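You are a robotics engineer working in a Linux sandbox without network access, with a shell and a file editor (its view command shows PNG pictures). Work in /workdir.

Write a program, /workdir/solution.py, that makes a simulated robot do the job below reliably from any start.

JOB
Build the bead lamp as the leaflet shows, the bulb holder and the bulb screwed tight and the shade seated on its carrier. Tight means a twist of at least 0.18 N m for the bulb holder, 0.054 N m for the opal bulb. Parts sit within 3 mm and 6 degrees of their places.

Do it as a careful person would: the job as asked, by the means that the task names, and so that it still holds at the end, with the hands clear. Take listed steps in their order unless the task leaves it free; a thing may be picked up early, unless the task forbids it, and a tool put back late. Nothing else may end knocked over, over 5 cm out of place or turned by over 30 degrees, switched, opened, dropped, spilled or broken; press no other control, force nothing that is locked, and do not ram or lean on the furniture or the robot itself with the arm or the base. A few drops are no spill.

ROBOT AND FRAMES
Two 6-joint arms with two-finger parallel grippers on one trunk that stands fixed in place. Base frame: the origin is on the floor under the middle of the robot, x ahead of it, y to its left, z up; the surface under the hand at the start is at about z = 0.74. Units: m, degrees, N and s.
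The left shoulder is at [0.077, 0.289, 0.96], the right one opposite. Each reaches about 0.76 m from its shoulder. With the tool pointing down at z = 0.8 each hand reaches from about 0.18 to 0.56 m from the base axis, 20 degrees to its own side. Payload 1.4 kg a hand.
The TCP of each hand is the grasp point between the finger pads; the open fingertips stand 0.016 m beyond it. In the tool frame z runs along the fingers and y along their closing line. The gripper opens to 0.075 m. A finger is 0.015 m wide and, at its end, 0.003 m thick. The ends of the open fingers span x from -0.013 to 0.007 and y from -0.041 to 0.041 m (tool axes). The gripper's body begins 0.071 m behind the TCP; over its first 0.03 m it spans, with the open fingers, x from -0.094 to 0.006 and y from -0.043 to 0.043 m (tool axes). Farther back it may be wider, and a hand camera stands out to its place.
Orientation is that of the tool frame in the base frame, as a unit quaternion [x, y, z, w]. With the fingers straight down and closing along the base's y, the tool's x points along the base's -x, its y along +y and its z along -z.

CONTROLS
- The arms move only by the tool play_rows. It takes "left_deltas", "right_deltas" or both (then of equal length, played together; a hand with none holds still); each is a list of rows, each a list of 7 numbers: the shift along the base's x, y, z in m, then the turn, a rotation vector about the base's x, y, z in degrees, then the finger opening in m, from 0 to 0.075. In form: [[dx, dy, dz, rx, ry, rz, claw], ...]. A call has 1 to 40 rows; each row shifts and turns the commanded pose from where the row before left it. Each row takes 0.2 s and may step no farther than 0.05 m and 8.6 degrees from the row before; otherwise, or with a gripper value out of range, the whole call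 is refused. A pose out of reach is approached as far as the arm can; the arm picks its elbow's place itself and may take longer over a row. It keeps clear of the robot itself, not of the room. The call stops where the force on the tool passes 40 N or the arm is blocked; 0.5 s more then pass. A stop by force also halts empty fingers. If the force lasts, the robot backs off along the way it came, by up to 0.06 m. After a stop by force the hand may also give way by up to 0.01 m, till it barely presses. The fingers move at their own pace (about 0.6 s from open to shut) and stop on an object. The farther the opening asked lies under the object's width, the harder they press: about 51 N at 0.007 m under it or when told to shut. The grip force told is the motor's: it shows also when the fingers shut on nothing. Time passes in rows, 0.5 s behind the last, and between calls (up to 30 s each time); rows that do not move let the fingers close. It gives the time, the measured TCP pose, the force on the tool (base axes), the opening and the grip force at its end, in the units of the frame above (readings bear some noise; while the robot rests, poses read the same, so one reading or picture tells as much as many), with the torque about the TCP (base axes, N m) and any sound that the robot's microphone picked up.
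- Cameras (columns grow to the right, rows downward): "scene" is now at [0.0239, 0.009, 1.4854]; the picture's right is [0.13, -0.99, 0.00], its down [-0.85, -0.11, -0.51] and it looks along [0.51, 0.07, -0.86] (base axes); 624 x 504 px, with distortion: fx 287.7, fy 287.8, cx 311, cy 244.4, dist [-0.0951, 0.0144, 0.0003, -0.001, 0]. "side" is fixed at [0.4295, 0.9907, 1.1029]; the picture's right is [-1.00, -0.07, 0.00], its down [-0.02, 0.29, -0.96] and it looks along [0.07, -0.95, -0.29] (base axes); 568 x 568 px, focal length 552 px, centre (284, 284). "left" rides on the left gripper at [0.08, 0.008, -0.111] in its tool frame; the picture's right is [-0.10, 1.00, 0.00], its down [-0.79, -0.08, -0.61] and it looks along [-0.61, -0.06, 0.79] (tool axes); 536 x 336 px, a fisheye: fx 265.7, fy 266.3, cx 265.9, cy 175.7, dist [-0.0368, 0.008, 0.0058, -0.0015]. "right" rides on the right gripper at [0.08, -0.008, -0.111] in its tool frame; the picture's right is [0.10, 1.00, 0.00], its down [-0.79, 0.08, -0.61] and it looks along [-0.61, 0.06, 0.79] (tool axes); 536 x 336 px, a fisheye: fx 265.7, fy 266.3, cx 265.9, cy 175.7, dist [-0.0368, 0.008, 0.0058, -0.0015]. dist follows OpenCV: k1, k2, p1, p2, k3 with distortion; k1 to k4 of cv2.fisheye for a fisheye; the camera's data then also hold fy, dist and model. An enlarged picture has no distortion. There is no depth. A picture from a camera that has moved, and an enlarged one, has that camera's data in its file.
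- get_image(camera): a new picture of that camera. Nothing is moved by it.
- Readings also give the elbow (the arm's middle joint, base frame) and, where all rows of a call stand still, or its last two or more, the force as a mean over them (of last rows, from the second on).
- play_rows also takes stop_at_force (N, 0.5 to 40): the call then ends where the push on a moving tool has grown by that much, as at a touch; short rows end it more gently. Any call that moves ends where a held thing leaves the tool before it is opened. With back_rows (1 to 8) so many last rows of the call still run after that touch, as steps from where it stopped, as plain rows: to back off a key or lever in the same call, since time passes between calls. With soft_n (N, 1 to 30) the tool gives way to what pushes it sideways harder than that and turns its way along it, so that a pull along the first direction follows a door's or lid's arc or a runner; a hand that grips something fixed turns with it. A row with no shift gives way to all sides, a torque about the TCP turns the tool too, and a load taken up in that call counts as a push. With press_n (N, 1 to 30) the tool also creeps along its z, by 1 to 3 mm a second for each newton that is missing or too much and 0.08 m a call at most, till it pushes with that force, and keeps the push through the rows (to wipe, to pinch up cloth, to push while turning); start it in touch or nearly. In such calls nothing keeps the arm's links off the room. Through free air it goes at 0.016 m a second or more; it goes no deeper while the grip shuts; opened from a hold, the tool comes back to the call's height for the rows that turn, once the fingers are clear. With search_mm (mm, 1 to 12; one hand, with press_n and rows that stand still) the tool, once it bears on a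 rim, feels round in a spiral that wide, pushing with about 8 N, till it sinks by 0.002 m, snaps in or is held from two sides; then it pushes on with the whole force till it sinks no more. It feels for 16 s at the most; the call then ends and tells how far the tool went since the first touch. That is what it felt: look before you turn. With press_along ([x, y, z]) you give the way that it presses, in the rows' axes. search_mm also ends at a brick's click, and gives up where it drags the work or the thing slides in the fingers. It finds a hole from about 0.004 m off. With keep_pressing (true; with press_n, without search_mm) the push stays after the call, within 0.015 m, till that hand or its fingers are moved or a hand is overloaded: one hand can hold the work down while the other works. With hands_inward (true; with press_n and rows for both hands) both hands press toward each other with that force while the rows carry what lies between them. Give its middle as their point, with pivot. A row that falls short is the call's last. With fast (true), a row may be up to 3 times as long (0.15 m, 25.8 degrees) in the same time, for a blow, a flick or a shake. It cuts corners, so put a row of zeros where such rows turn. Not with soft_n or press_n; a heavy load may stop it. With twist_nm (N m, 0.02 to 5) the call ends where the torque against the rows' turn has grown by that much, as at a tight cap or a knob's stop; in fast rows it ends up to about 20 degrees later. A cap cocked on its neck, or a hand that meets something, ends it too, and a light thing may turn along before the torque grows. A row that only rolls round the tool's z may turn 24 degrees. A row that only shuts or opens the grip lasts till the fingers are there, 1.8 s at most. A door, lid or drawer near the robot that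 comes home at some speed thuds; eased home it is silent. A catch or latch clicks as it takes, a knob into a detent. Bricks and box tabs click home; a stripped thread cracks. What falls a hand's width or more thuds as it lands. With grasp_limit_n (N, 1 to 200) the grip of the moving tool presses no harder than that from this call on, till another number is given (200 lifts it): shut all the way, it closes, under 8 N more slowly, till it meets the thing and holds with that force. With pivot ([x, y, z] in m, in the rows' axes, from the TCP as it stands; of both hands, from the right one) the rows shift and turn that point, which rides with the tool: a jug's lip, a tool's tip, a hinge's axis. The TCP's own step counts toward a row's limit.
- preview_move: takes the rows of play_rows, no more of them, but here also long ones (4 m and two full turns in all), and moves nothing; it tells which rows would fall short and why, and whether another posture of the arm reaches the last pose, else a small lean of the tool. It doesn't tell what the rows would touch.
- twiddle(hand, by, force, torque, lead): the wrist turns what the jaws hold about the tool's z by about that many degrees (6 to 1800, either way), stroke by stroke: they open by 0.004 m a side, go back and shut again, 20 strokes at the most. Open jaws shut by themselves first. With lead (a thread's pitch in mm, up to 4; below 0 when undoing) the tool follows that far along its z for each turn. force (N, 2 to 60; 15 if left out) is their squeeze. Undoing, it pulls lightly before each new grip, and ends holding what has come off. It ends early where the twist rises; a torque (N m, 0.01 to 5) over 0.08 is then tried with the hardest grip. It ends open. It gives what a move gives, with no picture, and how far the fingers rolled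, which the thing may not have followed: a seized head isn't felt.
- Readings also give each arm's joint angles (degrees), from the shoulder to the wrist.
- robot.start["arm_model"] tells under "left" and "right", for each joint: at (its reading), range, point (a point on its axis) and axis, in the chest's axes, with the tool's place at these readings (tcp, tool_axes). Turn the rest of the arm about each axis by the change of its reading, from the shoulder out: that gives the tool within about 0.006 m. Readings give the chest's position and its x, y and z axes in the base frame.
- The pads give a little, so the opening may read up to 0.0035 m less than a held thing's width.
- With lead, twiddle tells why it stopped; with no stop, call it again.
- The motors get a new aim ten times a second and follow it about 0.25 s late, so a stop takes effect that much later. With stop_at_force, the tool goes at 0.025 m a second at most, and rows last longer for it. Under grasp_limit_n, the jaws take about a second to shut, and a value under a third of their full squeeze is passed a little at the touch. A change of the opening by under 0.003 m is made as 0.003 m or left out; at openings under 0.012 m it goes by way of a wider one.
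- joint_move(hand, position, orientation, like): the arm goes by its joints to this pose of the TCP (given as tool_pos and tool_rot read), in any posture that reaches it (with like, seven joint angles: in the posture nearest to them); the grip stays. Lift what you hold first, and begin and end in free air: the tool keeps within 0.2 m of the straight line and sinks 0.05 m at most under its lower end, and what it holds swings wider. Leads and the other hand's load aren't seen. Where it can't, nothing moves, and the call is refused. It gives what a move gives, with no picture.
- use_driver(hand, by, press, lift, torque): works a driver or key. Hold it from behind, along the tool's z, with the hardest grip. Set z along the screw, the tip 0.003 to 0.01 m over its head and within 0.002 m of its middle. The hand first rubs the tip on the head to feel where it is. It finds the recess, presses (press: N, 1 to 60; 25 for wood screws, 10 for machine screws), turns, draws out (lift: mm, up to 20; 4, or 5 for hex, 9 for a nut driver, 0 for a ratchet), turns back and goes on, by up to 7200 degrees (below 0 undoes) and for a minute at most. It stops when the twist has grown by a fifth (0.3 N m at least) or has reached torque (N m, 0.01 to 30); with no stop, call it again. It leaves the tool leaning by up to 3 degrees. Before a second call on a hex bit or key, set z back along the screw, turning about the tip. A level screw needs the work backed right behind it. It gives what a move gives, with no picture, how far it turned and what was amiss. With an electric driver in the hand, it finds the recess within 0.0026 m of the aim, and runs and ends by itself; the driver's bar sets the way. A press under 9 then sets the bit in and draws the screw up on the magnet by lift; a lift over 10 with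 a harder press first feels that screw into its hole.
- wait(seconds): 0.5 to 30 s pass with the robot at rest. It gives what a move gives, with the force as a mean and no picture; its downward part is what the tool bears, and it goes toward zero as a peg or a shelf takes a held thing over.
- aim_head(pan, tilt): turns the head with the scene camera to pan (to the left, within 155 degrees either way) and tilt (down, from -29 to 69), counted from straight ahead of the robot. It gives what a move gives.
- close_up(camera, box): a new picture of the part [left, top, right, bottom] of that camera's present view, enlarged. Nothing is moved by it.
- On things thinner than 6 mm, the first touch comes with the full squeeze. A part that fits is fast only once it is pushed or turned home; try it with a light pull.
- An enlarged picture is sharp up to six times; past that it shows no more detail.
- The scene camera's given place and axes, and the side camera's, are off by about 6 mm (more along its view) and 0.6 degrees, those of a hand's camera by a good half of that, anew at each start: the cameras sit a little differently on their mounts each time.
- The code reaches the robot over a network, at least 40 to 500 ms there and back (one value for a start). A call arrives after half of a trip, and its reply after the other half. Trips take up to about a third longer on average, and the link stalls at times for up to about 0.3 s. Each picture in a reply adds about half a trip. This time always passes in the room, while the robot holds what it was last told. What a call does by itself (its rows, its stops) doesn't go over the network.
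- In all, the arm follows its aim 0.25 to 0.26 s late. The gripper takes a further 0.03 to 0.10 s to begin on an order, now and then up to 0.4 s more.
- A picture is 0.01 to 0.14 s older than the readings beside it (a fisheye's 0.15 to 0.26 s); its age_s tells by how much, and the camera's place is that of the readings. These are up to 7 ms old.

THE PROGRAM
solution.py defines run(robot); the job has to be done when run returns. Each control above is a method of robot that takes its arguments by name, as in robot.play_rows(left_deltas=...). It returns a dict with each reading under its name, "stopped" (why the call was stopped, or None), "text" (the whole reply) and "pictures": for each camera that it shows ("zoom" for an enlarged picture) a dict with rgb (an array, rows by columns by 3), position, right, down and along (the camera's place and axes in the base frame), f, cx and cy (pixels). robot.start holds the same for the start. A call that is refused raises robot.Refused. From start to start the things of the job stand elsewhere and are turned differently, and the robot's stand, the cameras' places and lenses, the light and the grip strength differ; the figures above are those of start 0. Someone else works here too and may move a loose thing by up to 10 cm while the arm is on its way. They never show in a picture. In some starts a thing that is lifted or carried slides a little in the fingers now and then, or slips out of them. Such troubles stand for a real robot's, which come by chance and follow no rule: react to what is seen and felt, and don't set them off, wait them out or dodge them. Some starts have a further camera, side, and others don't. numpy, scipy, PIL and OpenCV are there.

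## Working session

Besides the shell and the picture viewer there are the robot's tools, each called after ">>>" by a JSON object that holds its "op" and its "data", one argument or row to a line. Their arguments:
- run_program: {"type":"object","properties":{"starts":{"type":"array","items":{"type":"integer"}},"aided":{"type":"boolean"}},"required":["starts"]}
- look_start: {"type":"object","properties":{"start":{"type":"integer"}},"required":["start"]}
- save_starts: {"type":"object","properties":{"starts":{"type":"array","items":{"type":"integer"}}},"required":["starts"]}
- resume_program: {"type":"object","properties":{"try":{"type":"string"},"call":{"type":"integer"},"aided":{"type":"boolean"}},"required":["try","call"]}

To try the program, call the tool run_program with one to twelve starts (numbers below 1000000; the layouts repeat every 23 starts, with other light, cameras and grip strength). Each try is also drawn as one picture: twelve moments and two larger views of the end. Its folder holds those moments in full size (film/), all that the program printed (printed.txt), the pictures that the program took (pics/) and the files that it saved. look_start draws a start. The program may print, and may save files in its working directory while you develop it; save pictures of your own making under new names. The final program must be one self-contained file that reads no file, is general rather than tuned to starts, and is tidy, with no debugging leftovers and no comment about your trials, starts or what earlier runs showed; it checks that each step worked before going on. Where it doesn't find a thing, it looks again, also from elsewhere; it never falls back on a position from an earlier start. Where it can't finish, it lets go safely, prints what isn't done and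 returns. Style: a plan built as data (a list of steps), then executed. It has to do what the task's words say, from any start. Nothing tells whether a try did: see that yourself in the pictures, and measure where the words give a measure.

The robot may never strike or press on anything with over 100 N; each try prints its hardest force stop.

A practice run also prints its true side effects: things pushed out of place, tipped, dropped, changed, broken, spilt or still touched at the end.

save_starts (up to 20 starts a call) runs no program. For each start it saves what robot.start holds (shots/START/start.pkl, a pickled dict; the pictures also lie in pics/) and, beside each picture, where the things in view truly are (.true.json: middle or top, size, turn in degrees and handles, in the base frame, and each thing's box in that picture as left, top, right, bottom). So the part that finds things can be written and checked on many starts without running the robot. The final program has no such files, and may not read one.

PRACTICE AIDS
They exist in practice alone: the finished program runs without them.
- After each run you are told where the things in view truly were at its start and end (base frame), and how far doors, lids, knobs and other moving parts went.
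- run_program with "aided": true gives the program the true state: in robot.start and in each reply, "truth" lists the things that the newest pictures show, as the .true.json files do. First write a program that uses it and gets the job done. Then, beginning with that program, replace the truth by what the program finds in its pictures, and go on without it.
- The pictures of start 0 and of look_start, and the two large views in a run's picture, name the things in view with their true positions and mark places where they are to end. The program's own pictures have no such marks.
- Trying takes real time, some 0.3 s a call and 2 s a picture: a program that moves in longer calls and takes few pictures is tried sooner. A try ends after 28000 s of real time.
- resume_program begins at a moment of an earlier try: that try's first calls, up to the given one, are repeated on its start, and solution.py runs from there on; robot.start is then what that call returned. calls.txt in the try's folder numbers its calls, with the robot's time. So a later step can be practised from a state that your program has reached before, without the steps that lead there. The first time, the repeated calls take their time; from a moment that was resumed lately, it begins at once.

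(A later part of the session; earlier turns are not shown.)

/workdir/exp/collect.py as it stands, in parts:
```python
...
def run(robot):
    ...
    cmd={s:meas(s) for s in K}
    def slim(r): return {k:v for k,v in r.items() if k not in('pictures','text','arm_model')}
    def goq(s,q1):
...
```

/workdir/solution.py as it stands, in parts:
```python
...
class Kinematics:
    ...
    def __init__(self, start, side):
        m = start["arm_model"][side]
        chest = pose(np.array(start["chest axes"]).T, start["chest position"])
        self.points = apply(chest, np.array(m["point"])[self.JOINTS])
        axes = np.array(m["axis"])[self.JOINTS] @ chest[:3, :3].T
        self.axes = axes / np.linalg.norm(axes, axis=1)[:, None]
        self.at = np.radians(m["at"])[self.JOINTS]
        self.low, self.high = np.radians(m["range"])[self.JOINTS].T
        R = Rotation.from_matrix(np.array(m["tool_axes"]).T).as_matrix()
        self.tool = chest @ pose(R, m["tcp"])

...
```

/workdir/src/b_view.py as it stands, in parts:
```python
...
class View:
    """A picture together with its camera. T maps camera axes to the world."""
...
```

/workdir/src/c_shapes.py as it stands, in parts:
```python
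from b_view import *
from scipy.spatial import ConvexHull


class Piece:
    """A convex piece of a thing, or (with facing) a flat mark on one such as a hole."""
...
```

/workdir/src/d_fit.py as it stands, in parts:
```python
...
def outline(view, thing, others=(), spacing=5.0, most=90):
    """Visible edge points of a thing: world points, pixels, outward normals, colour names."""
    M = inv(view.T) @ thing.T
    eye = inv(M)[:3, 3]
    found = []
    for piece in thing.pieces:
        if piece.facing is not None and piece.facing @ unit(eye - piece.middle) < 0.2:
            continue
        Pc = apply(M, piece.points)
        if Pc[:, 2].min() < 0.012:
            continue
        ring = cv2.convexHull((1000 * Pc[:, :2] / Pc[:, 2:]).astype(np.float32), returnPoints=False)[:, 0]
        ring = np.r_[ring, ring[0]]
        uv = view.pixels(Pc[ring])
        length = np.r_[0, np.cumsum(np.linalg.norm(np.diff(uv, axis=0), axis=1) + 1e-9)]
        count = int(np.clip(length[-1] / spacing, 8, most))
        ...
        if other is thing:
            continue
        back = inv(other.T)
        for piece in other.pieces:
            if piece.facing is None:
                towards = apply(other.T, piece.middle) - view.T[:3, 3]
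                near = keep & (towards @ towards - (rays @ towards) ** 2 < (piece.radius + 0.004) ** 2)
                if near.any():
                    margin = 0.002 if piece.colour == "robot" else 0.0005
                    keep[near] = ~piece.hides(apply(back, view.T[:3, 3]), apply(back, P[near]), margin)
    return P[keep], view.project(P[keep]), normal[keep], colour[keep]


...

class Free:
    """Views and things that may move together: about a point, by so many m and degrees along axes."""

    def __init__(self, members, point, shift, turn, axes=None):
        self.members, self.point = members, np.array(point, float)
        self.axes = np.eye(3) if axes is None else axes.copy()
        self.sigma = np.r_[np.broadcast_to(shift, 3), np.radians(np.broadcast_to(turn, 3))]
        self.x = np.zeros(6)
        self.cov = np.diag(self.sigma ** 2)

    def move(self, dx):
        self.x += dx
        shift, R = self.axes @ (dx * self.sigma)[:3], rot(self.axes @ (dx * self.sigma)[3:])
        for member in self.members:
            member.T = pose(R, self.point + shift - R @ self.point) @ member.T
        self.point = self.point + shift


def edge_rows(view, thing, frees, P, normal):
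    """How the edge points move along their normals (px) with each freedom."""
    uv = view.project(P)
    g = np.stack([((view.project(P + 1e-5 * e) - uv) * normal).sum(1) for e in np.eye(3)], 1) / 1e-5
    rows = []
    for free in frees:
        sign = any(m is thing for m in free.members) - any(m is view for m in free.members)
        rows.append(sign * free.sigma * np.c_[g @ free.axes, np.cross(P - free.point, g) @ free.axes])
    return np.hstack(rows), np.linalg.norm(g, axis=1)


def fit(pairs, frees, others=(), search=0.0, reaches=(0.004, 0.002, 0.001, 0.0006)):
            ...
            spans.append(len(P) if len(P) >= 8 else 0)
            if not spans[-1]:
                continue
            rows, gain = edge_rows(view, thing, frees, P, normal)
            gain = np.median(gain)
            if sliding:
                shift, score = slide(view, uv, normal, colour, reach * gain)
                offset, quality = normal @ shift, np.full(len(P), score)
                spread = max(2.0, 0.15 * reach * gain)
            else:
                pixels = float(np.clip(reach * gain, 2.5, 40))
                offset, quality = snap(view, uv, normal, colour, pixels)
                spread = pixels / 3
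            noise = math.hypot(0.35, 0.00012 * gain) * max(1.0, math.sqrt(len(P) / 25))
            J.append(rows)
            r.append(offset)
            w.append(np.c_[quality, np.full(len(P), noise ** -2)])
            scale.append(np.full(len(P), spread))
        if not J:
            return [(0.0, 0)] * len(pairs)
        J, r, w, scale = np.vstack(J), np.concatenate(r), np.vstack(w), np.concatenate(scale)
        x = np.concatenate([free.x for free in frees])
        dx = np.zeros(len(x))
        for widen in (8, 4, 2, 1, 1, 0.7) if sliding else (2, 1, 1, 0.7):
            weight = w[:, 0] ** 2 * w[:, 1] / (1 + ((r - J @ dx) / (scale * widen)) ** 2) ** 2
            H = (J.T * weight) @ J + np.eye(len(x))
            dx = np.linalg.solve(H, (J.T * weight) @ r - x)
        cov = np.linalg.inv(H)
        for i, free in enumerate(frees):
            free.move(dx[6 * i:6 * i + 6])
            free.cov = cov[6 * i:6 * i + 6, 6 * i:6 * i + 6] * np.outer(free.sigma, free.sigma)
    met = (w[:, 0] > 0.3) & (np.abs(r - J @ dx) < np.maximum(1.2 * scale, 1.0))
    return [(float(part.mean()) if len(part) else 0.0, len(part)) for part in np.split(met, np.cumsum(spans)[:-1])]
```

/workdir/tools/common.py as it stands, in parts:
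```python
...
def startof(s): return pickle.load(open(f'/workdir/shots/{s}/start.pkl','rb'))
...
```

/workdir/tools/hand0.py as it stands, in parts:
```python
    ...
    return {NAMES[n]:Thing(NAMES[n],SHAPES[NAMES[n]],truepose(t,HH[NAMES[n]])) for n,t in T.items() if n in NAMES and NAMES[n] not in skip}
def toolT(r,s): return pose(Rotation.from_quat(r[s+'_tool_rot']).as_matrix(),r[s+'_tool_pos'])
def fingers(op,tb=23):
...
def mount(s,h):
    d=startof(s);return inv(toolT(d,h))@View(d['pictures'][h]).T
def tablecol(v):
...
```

```bash
cd /workdir; cat > src/a_geom.py <<'E'
import math
import numpy as np
import cv2
from scipy import ndimage
from scipy.spatial import ConvexHull
from scipy.spatial.transform import Rotation

X, Y, UP = np.eye(3)
TABLE = 0.74


def unit(v):
    v = np.asarray(v, float)
    return v / np.maximum(np.linalg.norm(v, axis=-1, keepdims=True), 1e-12)


def rot(v):
    """Rotation matrices of rotation vectors (radians)."""
    v = np.asarray(v, float)
    return Rotation.from_rotvec(v.reshape(-1, 3)).as_matrix().reshape(v.shape + (3,))


def about(axis, angles):
    return rot(np.multiply.outer(angles, axis))


def rotvec(R):
    return Rotation.from_matrix(R.reshape(-1, 3, 3)).as_rotvec().reshape(R.shape[:-1])


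def pose(R=np.eye(3), p=np.zeros(3)):
    T = np.zeros(np.broadcast_shapes(np.shape(R)[:-2], np.shape(p)[:-1]) + (4, 4))
    T[..., :3, :3], T[..., :3, 3], T[..., 3, 3] = R, p, 1
    return T


def inv(T):
    R = np.swapaxes(T[..., :3, :3], -1, -2)
    return pose(R, -(R @ T[..., :3, 3:])[..., 0])


def apply(T, points):
    if T.ndim == 2:
        return np.asarray(points) @ T[:3, :3].T + T[:3, 3]
    return np.asarray(points) @ np.swapaxes(T[..., :3, :3], -1, -2) + T[..., None, :3, 3]


def shifted(T, shift):
    return pose(p=shift) @ T


def turned(T, R, point):
    """T turned by R about a point."""
    return pose(R, point - R @ point) @ T


def gap(A, B):
    """The shift and the turn that lead from pose A to pose B."""
    return np.r_[B[:3, 3] - A[:3, 3], rotvec(B[:3, :3] @ A[:3, :3].T)]


def line(A, B, count):
    """Poses on the straight way from A to B."""
    way = np.outer(np.linspace(0, 1, count), gap(A, B))
    return pose(rot(way[:, 3:]) @ A[:3, :3], A[:3, 3] + way[:, :3])


def angle(a, b):
    return math.degrees(math.acos(np.clip(unit(a) @ unit(b), -1, 1)))


def turn_onto(a, b):
    """The least rotation that takes direction a to b."""
    axis = np.cross(a, b)
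    if np.linalg.norm(axis) < 1e-9:
        axis = np.cross(a, [0.6, 0.8, 0.0])
    return rot(unit(axis) * math.radians(angle(a, b)))


class Trouble(Exception):
    """A step did not go as planned."""
E
cat > src/e_arm.py <<'E'
from d_fit import *

UPPER_ARM, FOREARM, WRIST = np.array([0, 0, 0.264]), np.array([0.245, 0, 0.06]), np.array([0.074, 0, 0])
TOOL = np.array([0.044, 0, 0.1663])
TOOL_AXES = np.array([[0, 0, 1], [0, 1, 0], [-1, 0, 0.0]])
LOWEST, HIGHEST = np.radians([[-110, -60, -66, -85, -76, -114], [110, 112, 76, 85, 76, 114]])
FRICTION = np.radians([0.18, 0.42, 0.42, 0.35, 0.38, 0.35])
OPEN = 0.075


def chain(q):
    """Tool poses for joint angles q, with a point on and the direction of each joint's axis.

    All is counted from the point of the first axis that lies level with the shoulder."""
    R1 = about(UP, q[..., 0])
    R2, R3, R4 = (R1 @ about(Y, q[..., 1:k].sum(-1)) for k in (2, 3, 4))
    R5 = R4 @ about(UP, q[..., 4])
    R = R5 @ about(X, q[..., 5]) @ TOOL_AXES
    shoulder = 0.02 * R1[..., 0]
    elbow = shoulder + R2 @ UPPER_ARM
    cuff = elbow + R3 @ FOREARM
    wrist = cuff + R4 @ WRIST
    points = np.stack([0 * wrist, shoulder, elbow, cuff, wrist, wrist], -2)
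    axes = np.stack([R1[..., 2], R1[..., 1], R1[..., 1], R1[..., 1], R4[..., 2], R5[..., 0]], -2)
    return pose(R, wrist + R @ TOOL), points, axes


def joints(T):
    """The joint angles of tool poses; those out of reach come with a straight elbow."""
    wrist = T[..., :3, 3] - T[..., :3, :3] @ TOOL
    q1 = np.arctan2(wrist[..., 1], wrist[..., 0])
    Q = about(UP, -q1) @ T[..., :3, :3] @ TOOL_AXES.T
    pitch = np.arctan2(-Q[..., 2, 0], Q[..., 0, 0])
    out = np.hypot(wrist[..., 0], wrist[..., 1]) - 0.02 - WRIST[0] * np.cos(pitch)
    up = wrist[..., 2] + WRIST[0] * np.sin(pitch)
    a, b = UPPER_ARM[2], np.linalg.norm(FOREARM)
    bend = np.arccos(np.clip((out * out + up * up - a * a - b * b) / (2 * a * b), -1, 1))
    q2 = np.arctan2(out, up) - np.arctan2(b * np.sin(bend), a + b * np.cos(bend))
    q3 = bend - math.atan2(FOREARM[0], FOREARM[2])
    return np.stack([q1, q2, q3, pitch - q2 - q3, np.arcsin(np.clip(Q[..., 1, 0], -1, 1)),
                     np.arctan2(-Q[..., 1, 2], Q[..., 1, 1])], -1)


def levers(q):
    """The lever (m) of the hand's weight about each joint."""
    T, points, axes = chain(q)
    middle = T[..., :3, 3] + T[..., :3, :3] @ [-0.03, 0, -0.085]
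    return (np.cross(middle[..., None, :] - points, -UP) * axes).sum(-1)


class Calibration:
    """A Kalman filter for how an arm truly stands against what its motors read.

    Its rows: the base's and the tool's misplacement, and for each joint an offset,
    a sag under weight, a backlash, and a rest that holds only near the last look."""

    SPREAD = np.array([[0.007, 0.007, 0.007, 0.015, 0.02, 0.015],
                       [0.0015, 0.0015, 0.0015, 0.007, 0.007, 0.007],
                       np.radians([1.5, 1.5, 1.5, 1.8, 1.8, 3.0]),
                       np.radians([0.0, 2.0, 2.0, 3.0, 3.0, 3.0]),
                       np.radians([0.1, 0.05, 0.05, 0.06, 0.08, 0.1]),
                       np.radians([0.1, 0.1, 0.12, 0.18, 0.18, 0.2])])

    def __init__(self, origin):
        self.origin = origin
        self.x = np.zeros((6, 6))
        self.x[4, 0] = -math.radians(0.2)
        self.P = np.diag(self.SPREAD.ravel() ** 2)

    @property
    def base(self):
        return self.origin @ pose(rot(self.x[0, 3:]), self.x[0, :3])

    @property
    def tool(self):
        return pose(rot(self.x[1, 3:]), self.x[1, :3])

    def errors(self, q, sense):
        """How far the links stand from the motors, which last turned in this sense."""
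        return self.x[2] + self.x[3] * levers(q) + self.x[4] * sense + self.x[5]

    def angles(self, motors, sense):
        return motors + self.errors(motors + self.errors(motors, sense), sense)

    def forward(self, q):
        return self.base @ chain(q)[0] @ self.tool

    def inverse(self, T):
        return joints(inv(self.base) @ T @ inv(self.tool))

    def rates(self, q, sense):
        """How the tool shifts and turns with each of the filter's values."""
        T, points, axes = chain(q)
        turns = np.r_[np.cross(axes, T[:3, 3] - points).T, axes.T]
        base = np.eye(6)
        base[:3, 3:] = np.cross(np.eye(3), T[:3, 3]).T
        H = np.hstack([base, np.kron(np.eye(2), T[:3, :3]), turns, turns * levers(q), turns * sense, turns])
        return np.kron(np.eye(2), self.base[:3, :3]) @ H

    def age(self, travel):
        """Let the local rest fade as the joints travel so many radians."""
        keep = np.ones((6, 6))
        keep[5] = math.exp(-travel / 0.5 - 0.03)
        self.x *= keep
        keep = keep.ravel()
        self.P = self.P * np.outer(keep, keep) + np.diag((1 - keep ** 2) * self.SPREAD.ravel() ** 2)

    def doubt(self, motors, sense):
        H = self.rates(self.angles(motors, sense), sense)
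        return H @ self.P @ H.T

    def learn(self, motors, sense, T, cov):
        """Take in that the tool was seen at T, with this remaining covariance."""
        H = self.rates(self.angles(motors, sense), sense)
        S = H @ self.P @ H.T
        K = self.P @ H.T @ np.linalg.inv(S)
        for _ in range(3):
            self.x += (K @ gap(self.forward(self.angles(motors, sense)), T)).reshape(6, 6)
        self.P = self.P - K @ (S - cov) @ K.T


def finger_pieces(opening):
    """The gripper in tool axes: sections (z, x from, x to, thickness) in mm."""
    sections = [(16.9, -5.8, 3.1, 0.1), (13, -12.2, 6.7, 0.2), (-28, -39.3, 8.4, 10),
                (-52, -56.5, 8.4, 20.2), (-71, -70, 8.4, 26)]
    pieces = [Piece(np.array([[x, y, z] for x in (-94, 8) for y in (-45, 45) for z in (-71, -101)]) / 1000, None)]
    for side in (1, -1):
        for part, colour in ((sections[:3], "robot"), (sections[2:4], "robot"), (sections[3:], None)):
            points = [[x, side * (500 * opening + 0.9 + y), z] for z, low, high, thick in part
                      for x, y in ((low, 0), (high, 0), (high, thick), (low, 2.5))]
            pieces.append(Piece(np.array(points) / 1000, colour))
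    return pieces


class Arm:
    """One arm: where it truly is, what it holds, and its moves."""

    def __init__(self, robot, side):
        start = robot.start
        self.robot, self.side = robot, side
        chest = pose(Rotation.from_matrix(np.array(start["chest axes"]).T).as_matrix(), start["chest position"])
        points = start["arm_model"][side]["point"]
        self.origin = chest @ pose(p=[points[0][0], points[0][1], points[1][2]])
        self.model = Calibration(self.origin)
        self.read(start)
        self.command, self.sense, self.bias = self.motors.copy(), np.zeros(6), np.zeros(6)
        self.claw = OPEN
        self.mount = inv(self.reading) @ View(start["pictures"][side]).T
        self.held, self.grip = None, None
        self.tone = None

    def read(self, reply):
        self.reading = pose(Rotation.from_quat(reply[self.side + "_tool_rot"]).as_matrix(),
                            reply[self.side + "_tool_pos"])
        self.motors = joints(inv(self.origin) @ self.reading)
        self.opening = reply[self.side + "_opening"]

    @property
    def q(self):
        return self.model.angles(self.motors, self.sense)

    @property
    def T(self):
        return self.model.forward(self.q)

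    def solve(self, T):
        """Joint angles for tool poses, and the room (radians) that they leave to the joints' ends."""
        q = self.model.inverse(T)
        motors = q - self.model.x[2]
        return q, np.minimum(motors - LOWEST, HIGHEST - motors).min(-1)

    def carry(self):
        if self.held is not None:
            self.held.T = self.T @ self.grip

    def play(self, commands, rest=0, **options):
        """Send the motors through these angles, then stand for rest rows. Gives why it stopped."""
        commands = np.vstack([self.command] + list(commands))
        commands = np.vstack([commands] + [commands[-1]] * rest)
        T = self.origin @ chain(commands)[0]
        rows = np.c_[np.diff(T[:, :3, 3], axis=0),
                     np.degrees(rotvec(T[1:, :3, :3] @ np.swapaxes(T[:-1, :3, :3], 1, 2))),
                     np.full(len(T) - 1, self.claw)].round(6)
        before, stopped = self.motors, None
        for part in np.array_split(rows, math.ceil(len(rows) / 40)):
            reply = self.robot.play_rows(**{self.side + "_deltas": part.tolist()}, **options)
            self.read(reply)
            stopped = reply["stopped"]
            if stopped:
                break
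        self.command = self.motors + self.bias + FRICTION * self.sense if stopped else commands[-1]
        self.model.age(np.abs(self.motors - before).max())
        self.carry()
        return stopped

    def follow(self, path, pace=1.0, free=True, rest=0, **options):
        """Move along a path of true joint angles, leading the motors by their friction and backlash."""
        path = np.vstack([self.q, path])
        T = chain(path)[0]
        rows = np.max([np.linalg.norm(np.diff(T[:, :3, 3], axis=0), axis=1) / 0.036,
                       np.linalg.norm(rotvec(T[1:, :3, :3] @ np.swapaxes(T[:-1, :3, :3], 1, 2)), axis=1) / 0.1,
                       np.abs(np.diff(path, axis=0)).max(1) / 0.11], 0) / pace
        rows = np.r_[0, np.cumsum(rows + 1e-9)]
        steps = np.ones(int(rows[-1]) + 1) if rows[-1] < 2 else np.r_[0.5, np.ones(int(rows[-1])), 0.5]
        times = np.cumsum(steps) / steps.sum() * rows[-1]
        aim, commands = path[0], []
        for q in np.stack([np.interp(times, rows, path[:, j]) for j in range(6)], 1):
            moves = ((q - aim) * self.sense > 0) | (np.abs(q - aim) > math.radians(0.07))
            self.sense = np.where(moves, np.sign(q - aim), self.sense)
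            aim = np.where(moves, q, aim)
            commands.append(aim - self.model.errors(aim, self.sense) + self.bias + FRICTION * self.sense)
        stopped = self.play(commands, rest, **options)
        if free and not stopped:
            self.bias = self.command - self.motors - FRICTION * self.sense
        return stopped

    def move(self, T, pace=0.5, **options):
        """Move the tool straight to a pose."""
        q, room = self.solve(line(self.T, T, 12)[1:])
        if room.min() < -0.045:
            raise Trouble("a place is out of the %s arm's reach" % self.side)
        return self.follow(q, pace, **options)

    def settle(self, T, within=0.0007):
        """Come to rest at a pose in free air."""
        for _ in range(4):
            miss = gap(self.T, T)
            if np.linalg.norm(miss * [1, 1, 0.5, 0.08, 0.08, 0.04]) < within:
                break
            self.move(T, 0.3)

    def set_claw(self, opening, force=None):
        self.claw = float(np.clip(opening, 0, OPEN))
        return self.play([], 1, **({"grasp_limit_n": force} if force else {}))
E
python3 - <<'E'
import re
p='/workdir/src/d_fit.py';t=open(p).read()
t=t.replace('''        if piece.facing is not None and piece.facing @ unit(eye - piece.middle) < 0.2:
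            continue''','''        if piece.colour is None or piece.facing is not None and piece.facing @ unit(eye - piece.middle) < 0.2:
            continue''')
t=t.replace('''margin = 0.002 if piece.colour == "robot" else 0.0005''','''margin = 0.0015 if piece.colour in ("robot", None) else 0.0005''')
old=t[t.index('class Free:'):t.index('def edge_rows')]
new='''class Free:
    """Views and things that may shift and turn together about a point, with this covariance."""

    def __init__(self, members, point, cov):
        self.members, self.point, self.cov = members, np.array(point, float), cov
        self.basis = np.linalg.cholesky(cov + 1e-14 * np.eye(6))
        self.x = np.zeros(6)

    def move(self, dx):
        self.x += dx
        step = self.basis @ dx
        for member in self.members:
            member.T = shifted(turned(member.T, rot(step[3:]), self.point), step[:3])
        self.point = self.point + step[:3]


def spread(shift, turn, axes=np.eye(3)):
    """The covariance of a pose that is unsure by so many m and degrees along the axes."""
    basis = np.kron(np.eye(2), axes) * np.r_[np.broadcast_to(shift, 3), np.radians(np.broadcast_to(turn, 3))]
    return basis @ basis.T


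'''
t=t.replace(old,new)
t=t.replace('rows.append(sign * free.sigma * np.c_[g @ free.axes, np.cross(P - free.point, g) @ free.axes])','rows.append(sign * np.c_[g, np.cross(P - free.point, g)] @ free.basis)')
t=t.replace('free.cov = cov[6 * i:6 * i + 6, 6 * i:6 * i + 6] * np.outer(free.sigma, free.sigma)','free.cov = free.basis @ cov[6 * i:6 * i + 6, 6 * i:6 * i + 6] @ free.basis.T')
t=t.replace('spread = max(2.0','width = max(2.0').replace('spread = pixels / 3','width = pixels / 3').replace('np.full(len(P), spread)','np.full(len(P), width)')
open(p,'w').write(t)
p='/workdir/src/c_shapes.py';t=open(p).read()
t=t.replace('from scipy.spatial import ConvexHull\n','')
open(p,'w').write(t)
E
cat > /tmp/a.py <<'E'
import sys;sys.path.insert(0,'/workdir/tools')
from hand0 import *
from e_arm import *
class R: pass
for s in (5,18):
  st,am,log=pickle.load(open(f'runs/005_start{s}/log.pkl','rb'))
  r=R();r.start=startof(s)
  for h in('left','right'):
    a=Arm(r,h);E=[]
    sg=np.array([-1,1,1,1,1,-1] if h=='left' else [1,1,1,1,-1,1])
    for l in log:
        if l[0]=='move' and l[1]==h:
            a.read(l[3]);q=(np.array(l[3][h+'_joint angles'])[[0,1,3,4,5,6]]-[0,0,90,0,90,0])*sg
            E.append(np.degrees(a.motors)-q)
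            assert np.abs(chain(a.motors)[0]-inv(a.origin)@a.reading).max()<1e-9
    print(s,h,np.mean(E,0).round(2),np.std(E,0).round(2))
out=pickle.load(open('tools/handposes.pkl','rb'))
for s in(5,18):
  r=R();r.start=startof(s)
  for h in('left','right'):
    a=Arm(r,h);sg=np.array([-1,1,1,1,1,-1] if h=='left' else [1,1,1,1,-1,1]);print(s,h)
    for _,_,q,dq,Tr,Tm,cov,*_ in [o for o in out if o[0]==s and o[1]==h and o[7]>=6]:
        a.motors=joints(inv(a.origin)@Tr);a.sense=np.sign(dq)*sg;a.model.age(1)
        S=a.model.doubt(a.motors,a.sense);e=gap(a.T,Tm);Rr=np.kron(np.eye(2),Tm[:3,:3]);C=Rr@cov@Rr.T+spread(.0003,.05)
        K=S@np.linalg.inv(S+C);d=K@e
        print('  ',(e[:3]*1e3).round(1),np.degrees(e[3:]).round(2),(np.sqrt(np.diag(S))[:3]*1e3).round(1),round(e@np.linalg.solve(S+C,e),1))
        a.model.learn(a.motors,a.sense,pose(rot(d[3:])@a.T[:3,:3],a.T[:3,3]+d[:3]),S-K@S)
    print(np.degrees(a.model.x[2:5]).round(2),a.model.x[:2].round(4))
E
python3 /tmp/a.py
```

```text
5 left [-0.01  0.01  0.    0.    0.01 -0.03] [0.04 0.07 0.1  0.08 0.05 0.04]
5 right [-0.02 -0.03  0.05 -0.04  0.01 -0.06] [0.04 0.06 0.05 0.06 0.05 0.06]
18 left [ 0.03 -0.06  0.05  0.    0.    0.01] [0.03 0.1  0.19 0.11 0.06 0.05]
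18 right [ 0.03  0.03 -0.08  0.02 -0.04 -0.01] [0.05 0.04 0.06 0.05 0.06 0.05]
5 left
   [ 1.2 -3.3 -1.4] [-1.01  0.65  2.35] [12.6 13.4 15.2] 0.8
   [ 0.   7.5 -3.1] [ 0.31 -0.08 -0.06] [6.3 5.2 5.8] 3.3
   [-0.6  0.7 -0.7] [ 0.03 -0.08  0.01] [2.  2.3 1.3] 0.6
   [ 0.2 -1.   0.9] [ 0.25 -0.21  0.01] [1.2 2.1 1.9] 1.7
   [0.8 0.1 0.2] [-0.11  0.1   0.12] [1.4 1.  0.9] 1.0
   [-1.1 -0.4 -1.6] [ 0.22 -0.18 -0.21] [2.3 1.5 1.8] 2.1
   [-0.2  1.  -1.5] [ 0.17  0.12 -0.06] [1.8 1.2 1.6] 1.3
   [ 1.2 -0.1  0.7] [-0.24  0.06  0.18] [1.1 1.  0.9] 2.1
   [-0.  -0.8  0.5] [0.25 0.36 0.03] [1.2 1.3 1.2] 4.8
   [-0.1 -0.3 -0.3] [-0.06 -0.2  -0.  ] [1.1 0.9 1. ] 1.7
   [ 0.2  0.3 -1. ] [ 0.02  0.27 -0.12] [1.2 1.1 1.1] 2.2
   [-2.3  0.4 -1.8] [-0.15 -0.17 -0.17] [1.2 1.2 1.3] 9.3
   [-0.9  0.2 -0.6] [-0.   -0.03  0.05] [1.  0.9 0.9] 1.6
   [0.7 0.7 1. ] [-0.14  0.15 -0.2 ] [1.  1.1 1.1] 3.7
[[ 0.21 -0.01  0.39  0.81 -0.78 -2.27]
 [ 0.    0.95 -0.24 -0.02  0.06  0.37]
 [-0.14 -0.03  0.01 -0.   -0.05 -0.01]] [[ 0.0032  0.001  -0.0048  0.0056 -0.0131  0.0012]
 [ 0.0022 -0.0012 -0.0005 -0.0025 -0.0018  0.0004]]
5 right
   [0.5 0.7 2.1] [-0.07 -0.8  -0.41] [11.9 13.9 15.1] 0.1
   [ 1.2 -0.9 -2.1] [-0.56 -0.27 -0.04] [2.6 2.4 1.8] 3.3
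   [-1.5 -4.6  0.8] [0.03 0.13 0.03] [2.5 2.6 3.1] 4.2
   [-1.3 -0.8  0.2] [-0.11 -0.21  0.18] [1.7 1.6 1.3] 2.4
   [ 0.  -0.3  0.5] [-0.19 -0.12 -0.05] [1.3 1.2 1. ] 1.0
   [-1.9 -0.8  0.7] [-0.45 -0.28 -0.23] [1.4 1.2 1.2] 12.2
   [ 0.5  0.6 -0.8] [0.15 0.04 0.12] [1.2 1.1 1.1] 1.5
   [1.6 1.6 2.7] [-0.18  0.63 -0.1 ] [1.  1.1 1. ] 21.7
   [ 1.8  0.4 -1.1] [-0.01  0.12  0.04] [1.2 1.1 1.1] 4.8
   [-1.   0.7  0.2] [-0.23 -0.05 -0.1 ] [1.  1.1 1.1] 4.8
   [1.6 0.  1. ] [-0.05 -0.04 -0.04] [1.2 1.  1. ] 3.2
   [-0.3  0.9 -0.4] [ 0.04  0.09 -0.07] [1.  1.1 1. ] 1.3
   [-1.5 -0.2 -0.2] [-0.04 -0.18 -0.13] [1.3 1.4 1.8] 3.8
[[ 0.21  1.2  -0.01 -0.49 -0.5   0.52]
 [ 0.    0.85  0.76  1.34  2.46  0.08]
 [-0.18 -0.02  0.01 -0.02 -0.09 -0.04]] [[-0.0012 -0.0017 -0.0013  0.0064 -0.0267  0.0012]
 [-0.0006 -0.0025 -0.0029 -0.0024 -0.0045  0.0025]]
18 left
   [-5.4  0.2 -2.1] [-3.01 -0.31  3.08] [12.7 15.8 20. ] 3.4
   [1.2 0.5 2.8] [-0.08 -0.75  0.36] [3.6 3.4 2.8] 1.6
   [ 0.6 -0.5  0.7] [ 0.38 -0.15  0.  ] [1.6 2.8 2.5] 2.1
   [2.  0.5 1. ] [ 0.05 -0.06 -0.01] [1.8 1.5 1.2] 2.1
   [-1.5  0.2 -2.6] [ 0.18 -0.68 -0.02] [2.5 1.6 1.9] 9.4
   [ 3.5 -2.1  1.4] [0.24 0.4  0.15] [1.9 1.3 1.7] 12.7
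   [ 0.1  0.5 -0.4] [-0.   -0.22 -0.03] [1.2 1.1 1. ] 1.6
   [-1.4  0.5  0.2] [0.08 0.12 0.1 ] [1.2 1.3 1.3] 1.8
   [ 0.2 -0.4  0.6] [ 0.02 -0.05  0.  ] [1.1 0.9 1. ] 0.8
   [-1.2 -0.2 -0.6] [-0.02  0.03 -0.  ] [1.2 1.1 1.1] 1.6
   [-1.7 -0.9 -0.5] [ 0.24  0.19 -0.06] [1.2 1.2 1.4] 3.9
   [0.  0.3 0.2] [ 0.05  0.03 -0.01] [1.  0.9 1. ] 0.2
   [-0.3 -1.6  1. ] [ 0.19  0.07 -0.02] [1.  1.1 1.1] 8.3
[[ 0.26  0.72  0.43 -2.28 -0.92 -3.68]
 [ 0.    0.55  1.5  -0.48  1.88  0.  ]
 [-0.13 -0.01 -0.01  0.01 -0.03 -0.03]] [[-0.0062  0.0025  0.0008  0.001  -0.0218  0.0015]
 [-0.0002 -0.0008  0.0001 -0.0013 -0.0063 -0.0004]]
18 right
   [-5.  -8.1  0.3] [-1.18  0.58 -2.48] [11.9 13.9 15.2] 1.2
   [ 3.3 -5.2  2.6] [-1.23  0.29 -0.16] [2.6 2.3 1.8] 17.9
   [0.6 4.  3. ] [0.2  0.33 0.17] [2.6 2.7 3.1] 5.1
   [-2.6  1.1 -1.9] [-0.23 -0.13 -0.  ] [1.8 1.7 1.3] 6.7
   [ 1.2 -0.4  1.4] [-0.13 -0.18 -0.03] [1.3 1.2 1. ] 2.5
   [-1.7 -0.2  1.2] [-0.44  0.1   0.  ] [1.4 1.2 1.2] 9.9
   [ 0.8 -1.8  1.7] [ 0.32  0.3  -0.02] [1.2 1.3 1.6] 7.9
   [-0.5 -0.6 -2.3] [ 0.07 -0.34  0.2 ] [1.2 1.  1. ] 7.3
   [ 0.6 -0.5 -1.4] [ 0.32  0.32 -0.08] [1.  1.1 0.9] 8.9
   [ 0.9  2.5 -0.2] [-0.42  0.17 -0.25] [1.2 1.1 1. ] 16.0
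   [-1.4  0.5 -1.9] [-0.05  0.09 -0.18] [1.  1.1 1.1] 5.0
   [0.6 0.7 1.2] [-0.1  -0.18  0.02] [1.1 1.  0.9] 3.0
   [0.8 0.7 0.4] [-0.15  0.22  0.01] [1.  1.1 1. ] 4.7
   [-1.7  0.6 -0.2] [-0.44 -0.22  0.02] [1.3 1.4 1.6] 7.8
[[ 0.24  0.53  1.79  0.86 -0.53  3.08]
 [ 0.    1.78  0.99  3.29  2.25 -0.01]
 [-0.14 -0.01  0.03  0.   -0.16 -0.03]] [[ 0.0115 -0.0014  0.0056  0.0073 -0.0251  0.0014]
 [ 0.003   0.002  -0.002   0.0057 -0.0037 -0.001 ]]
```

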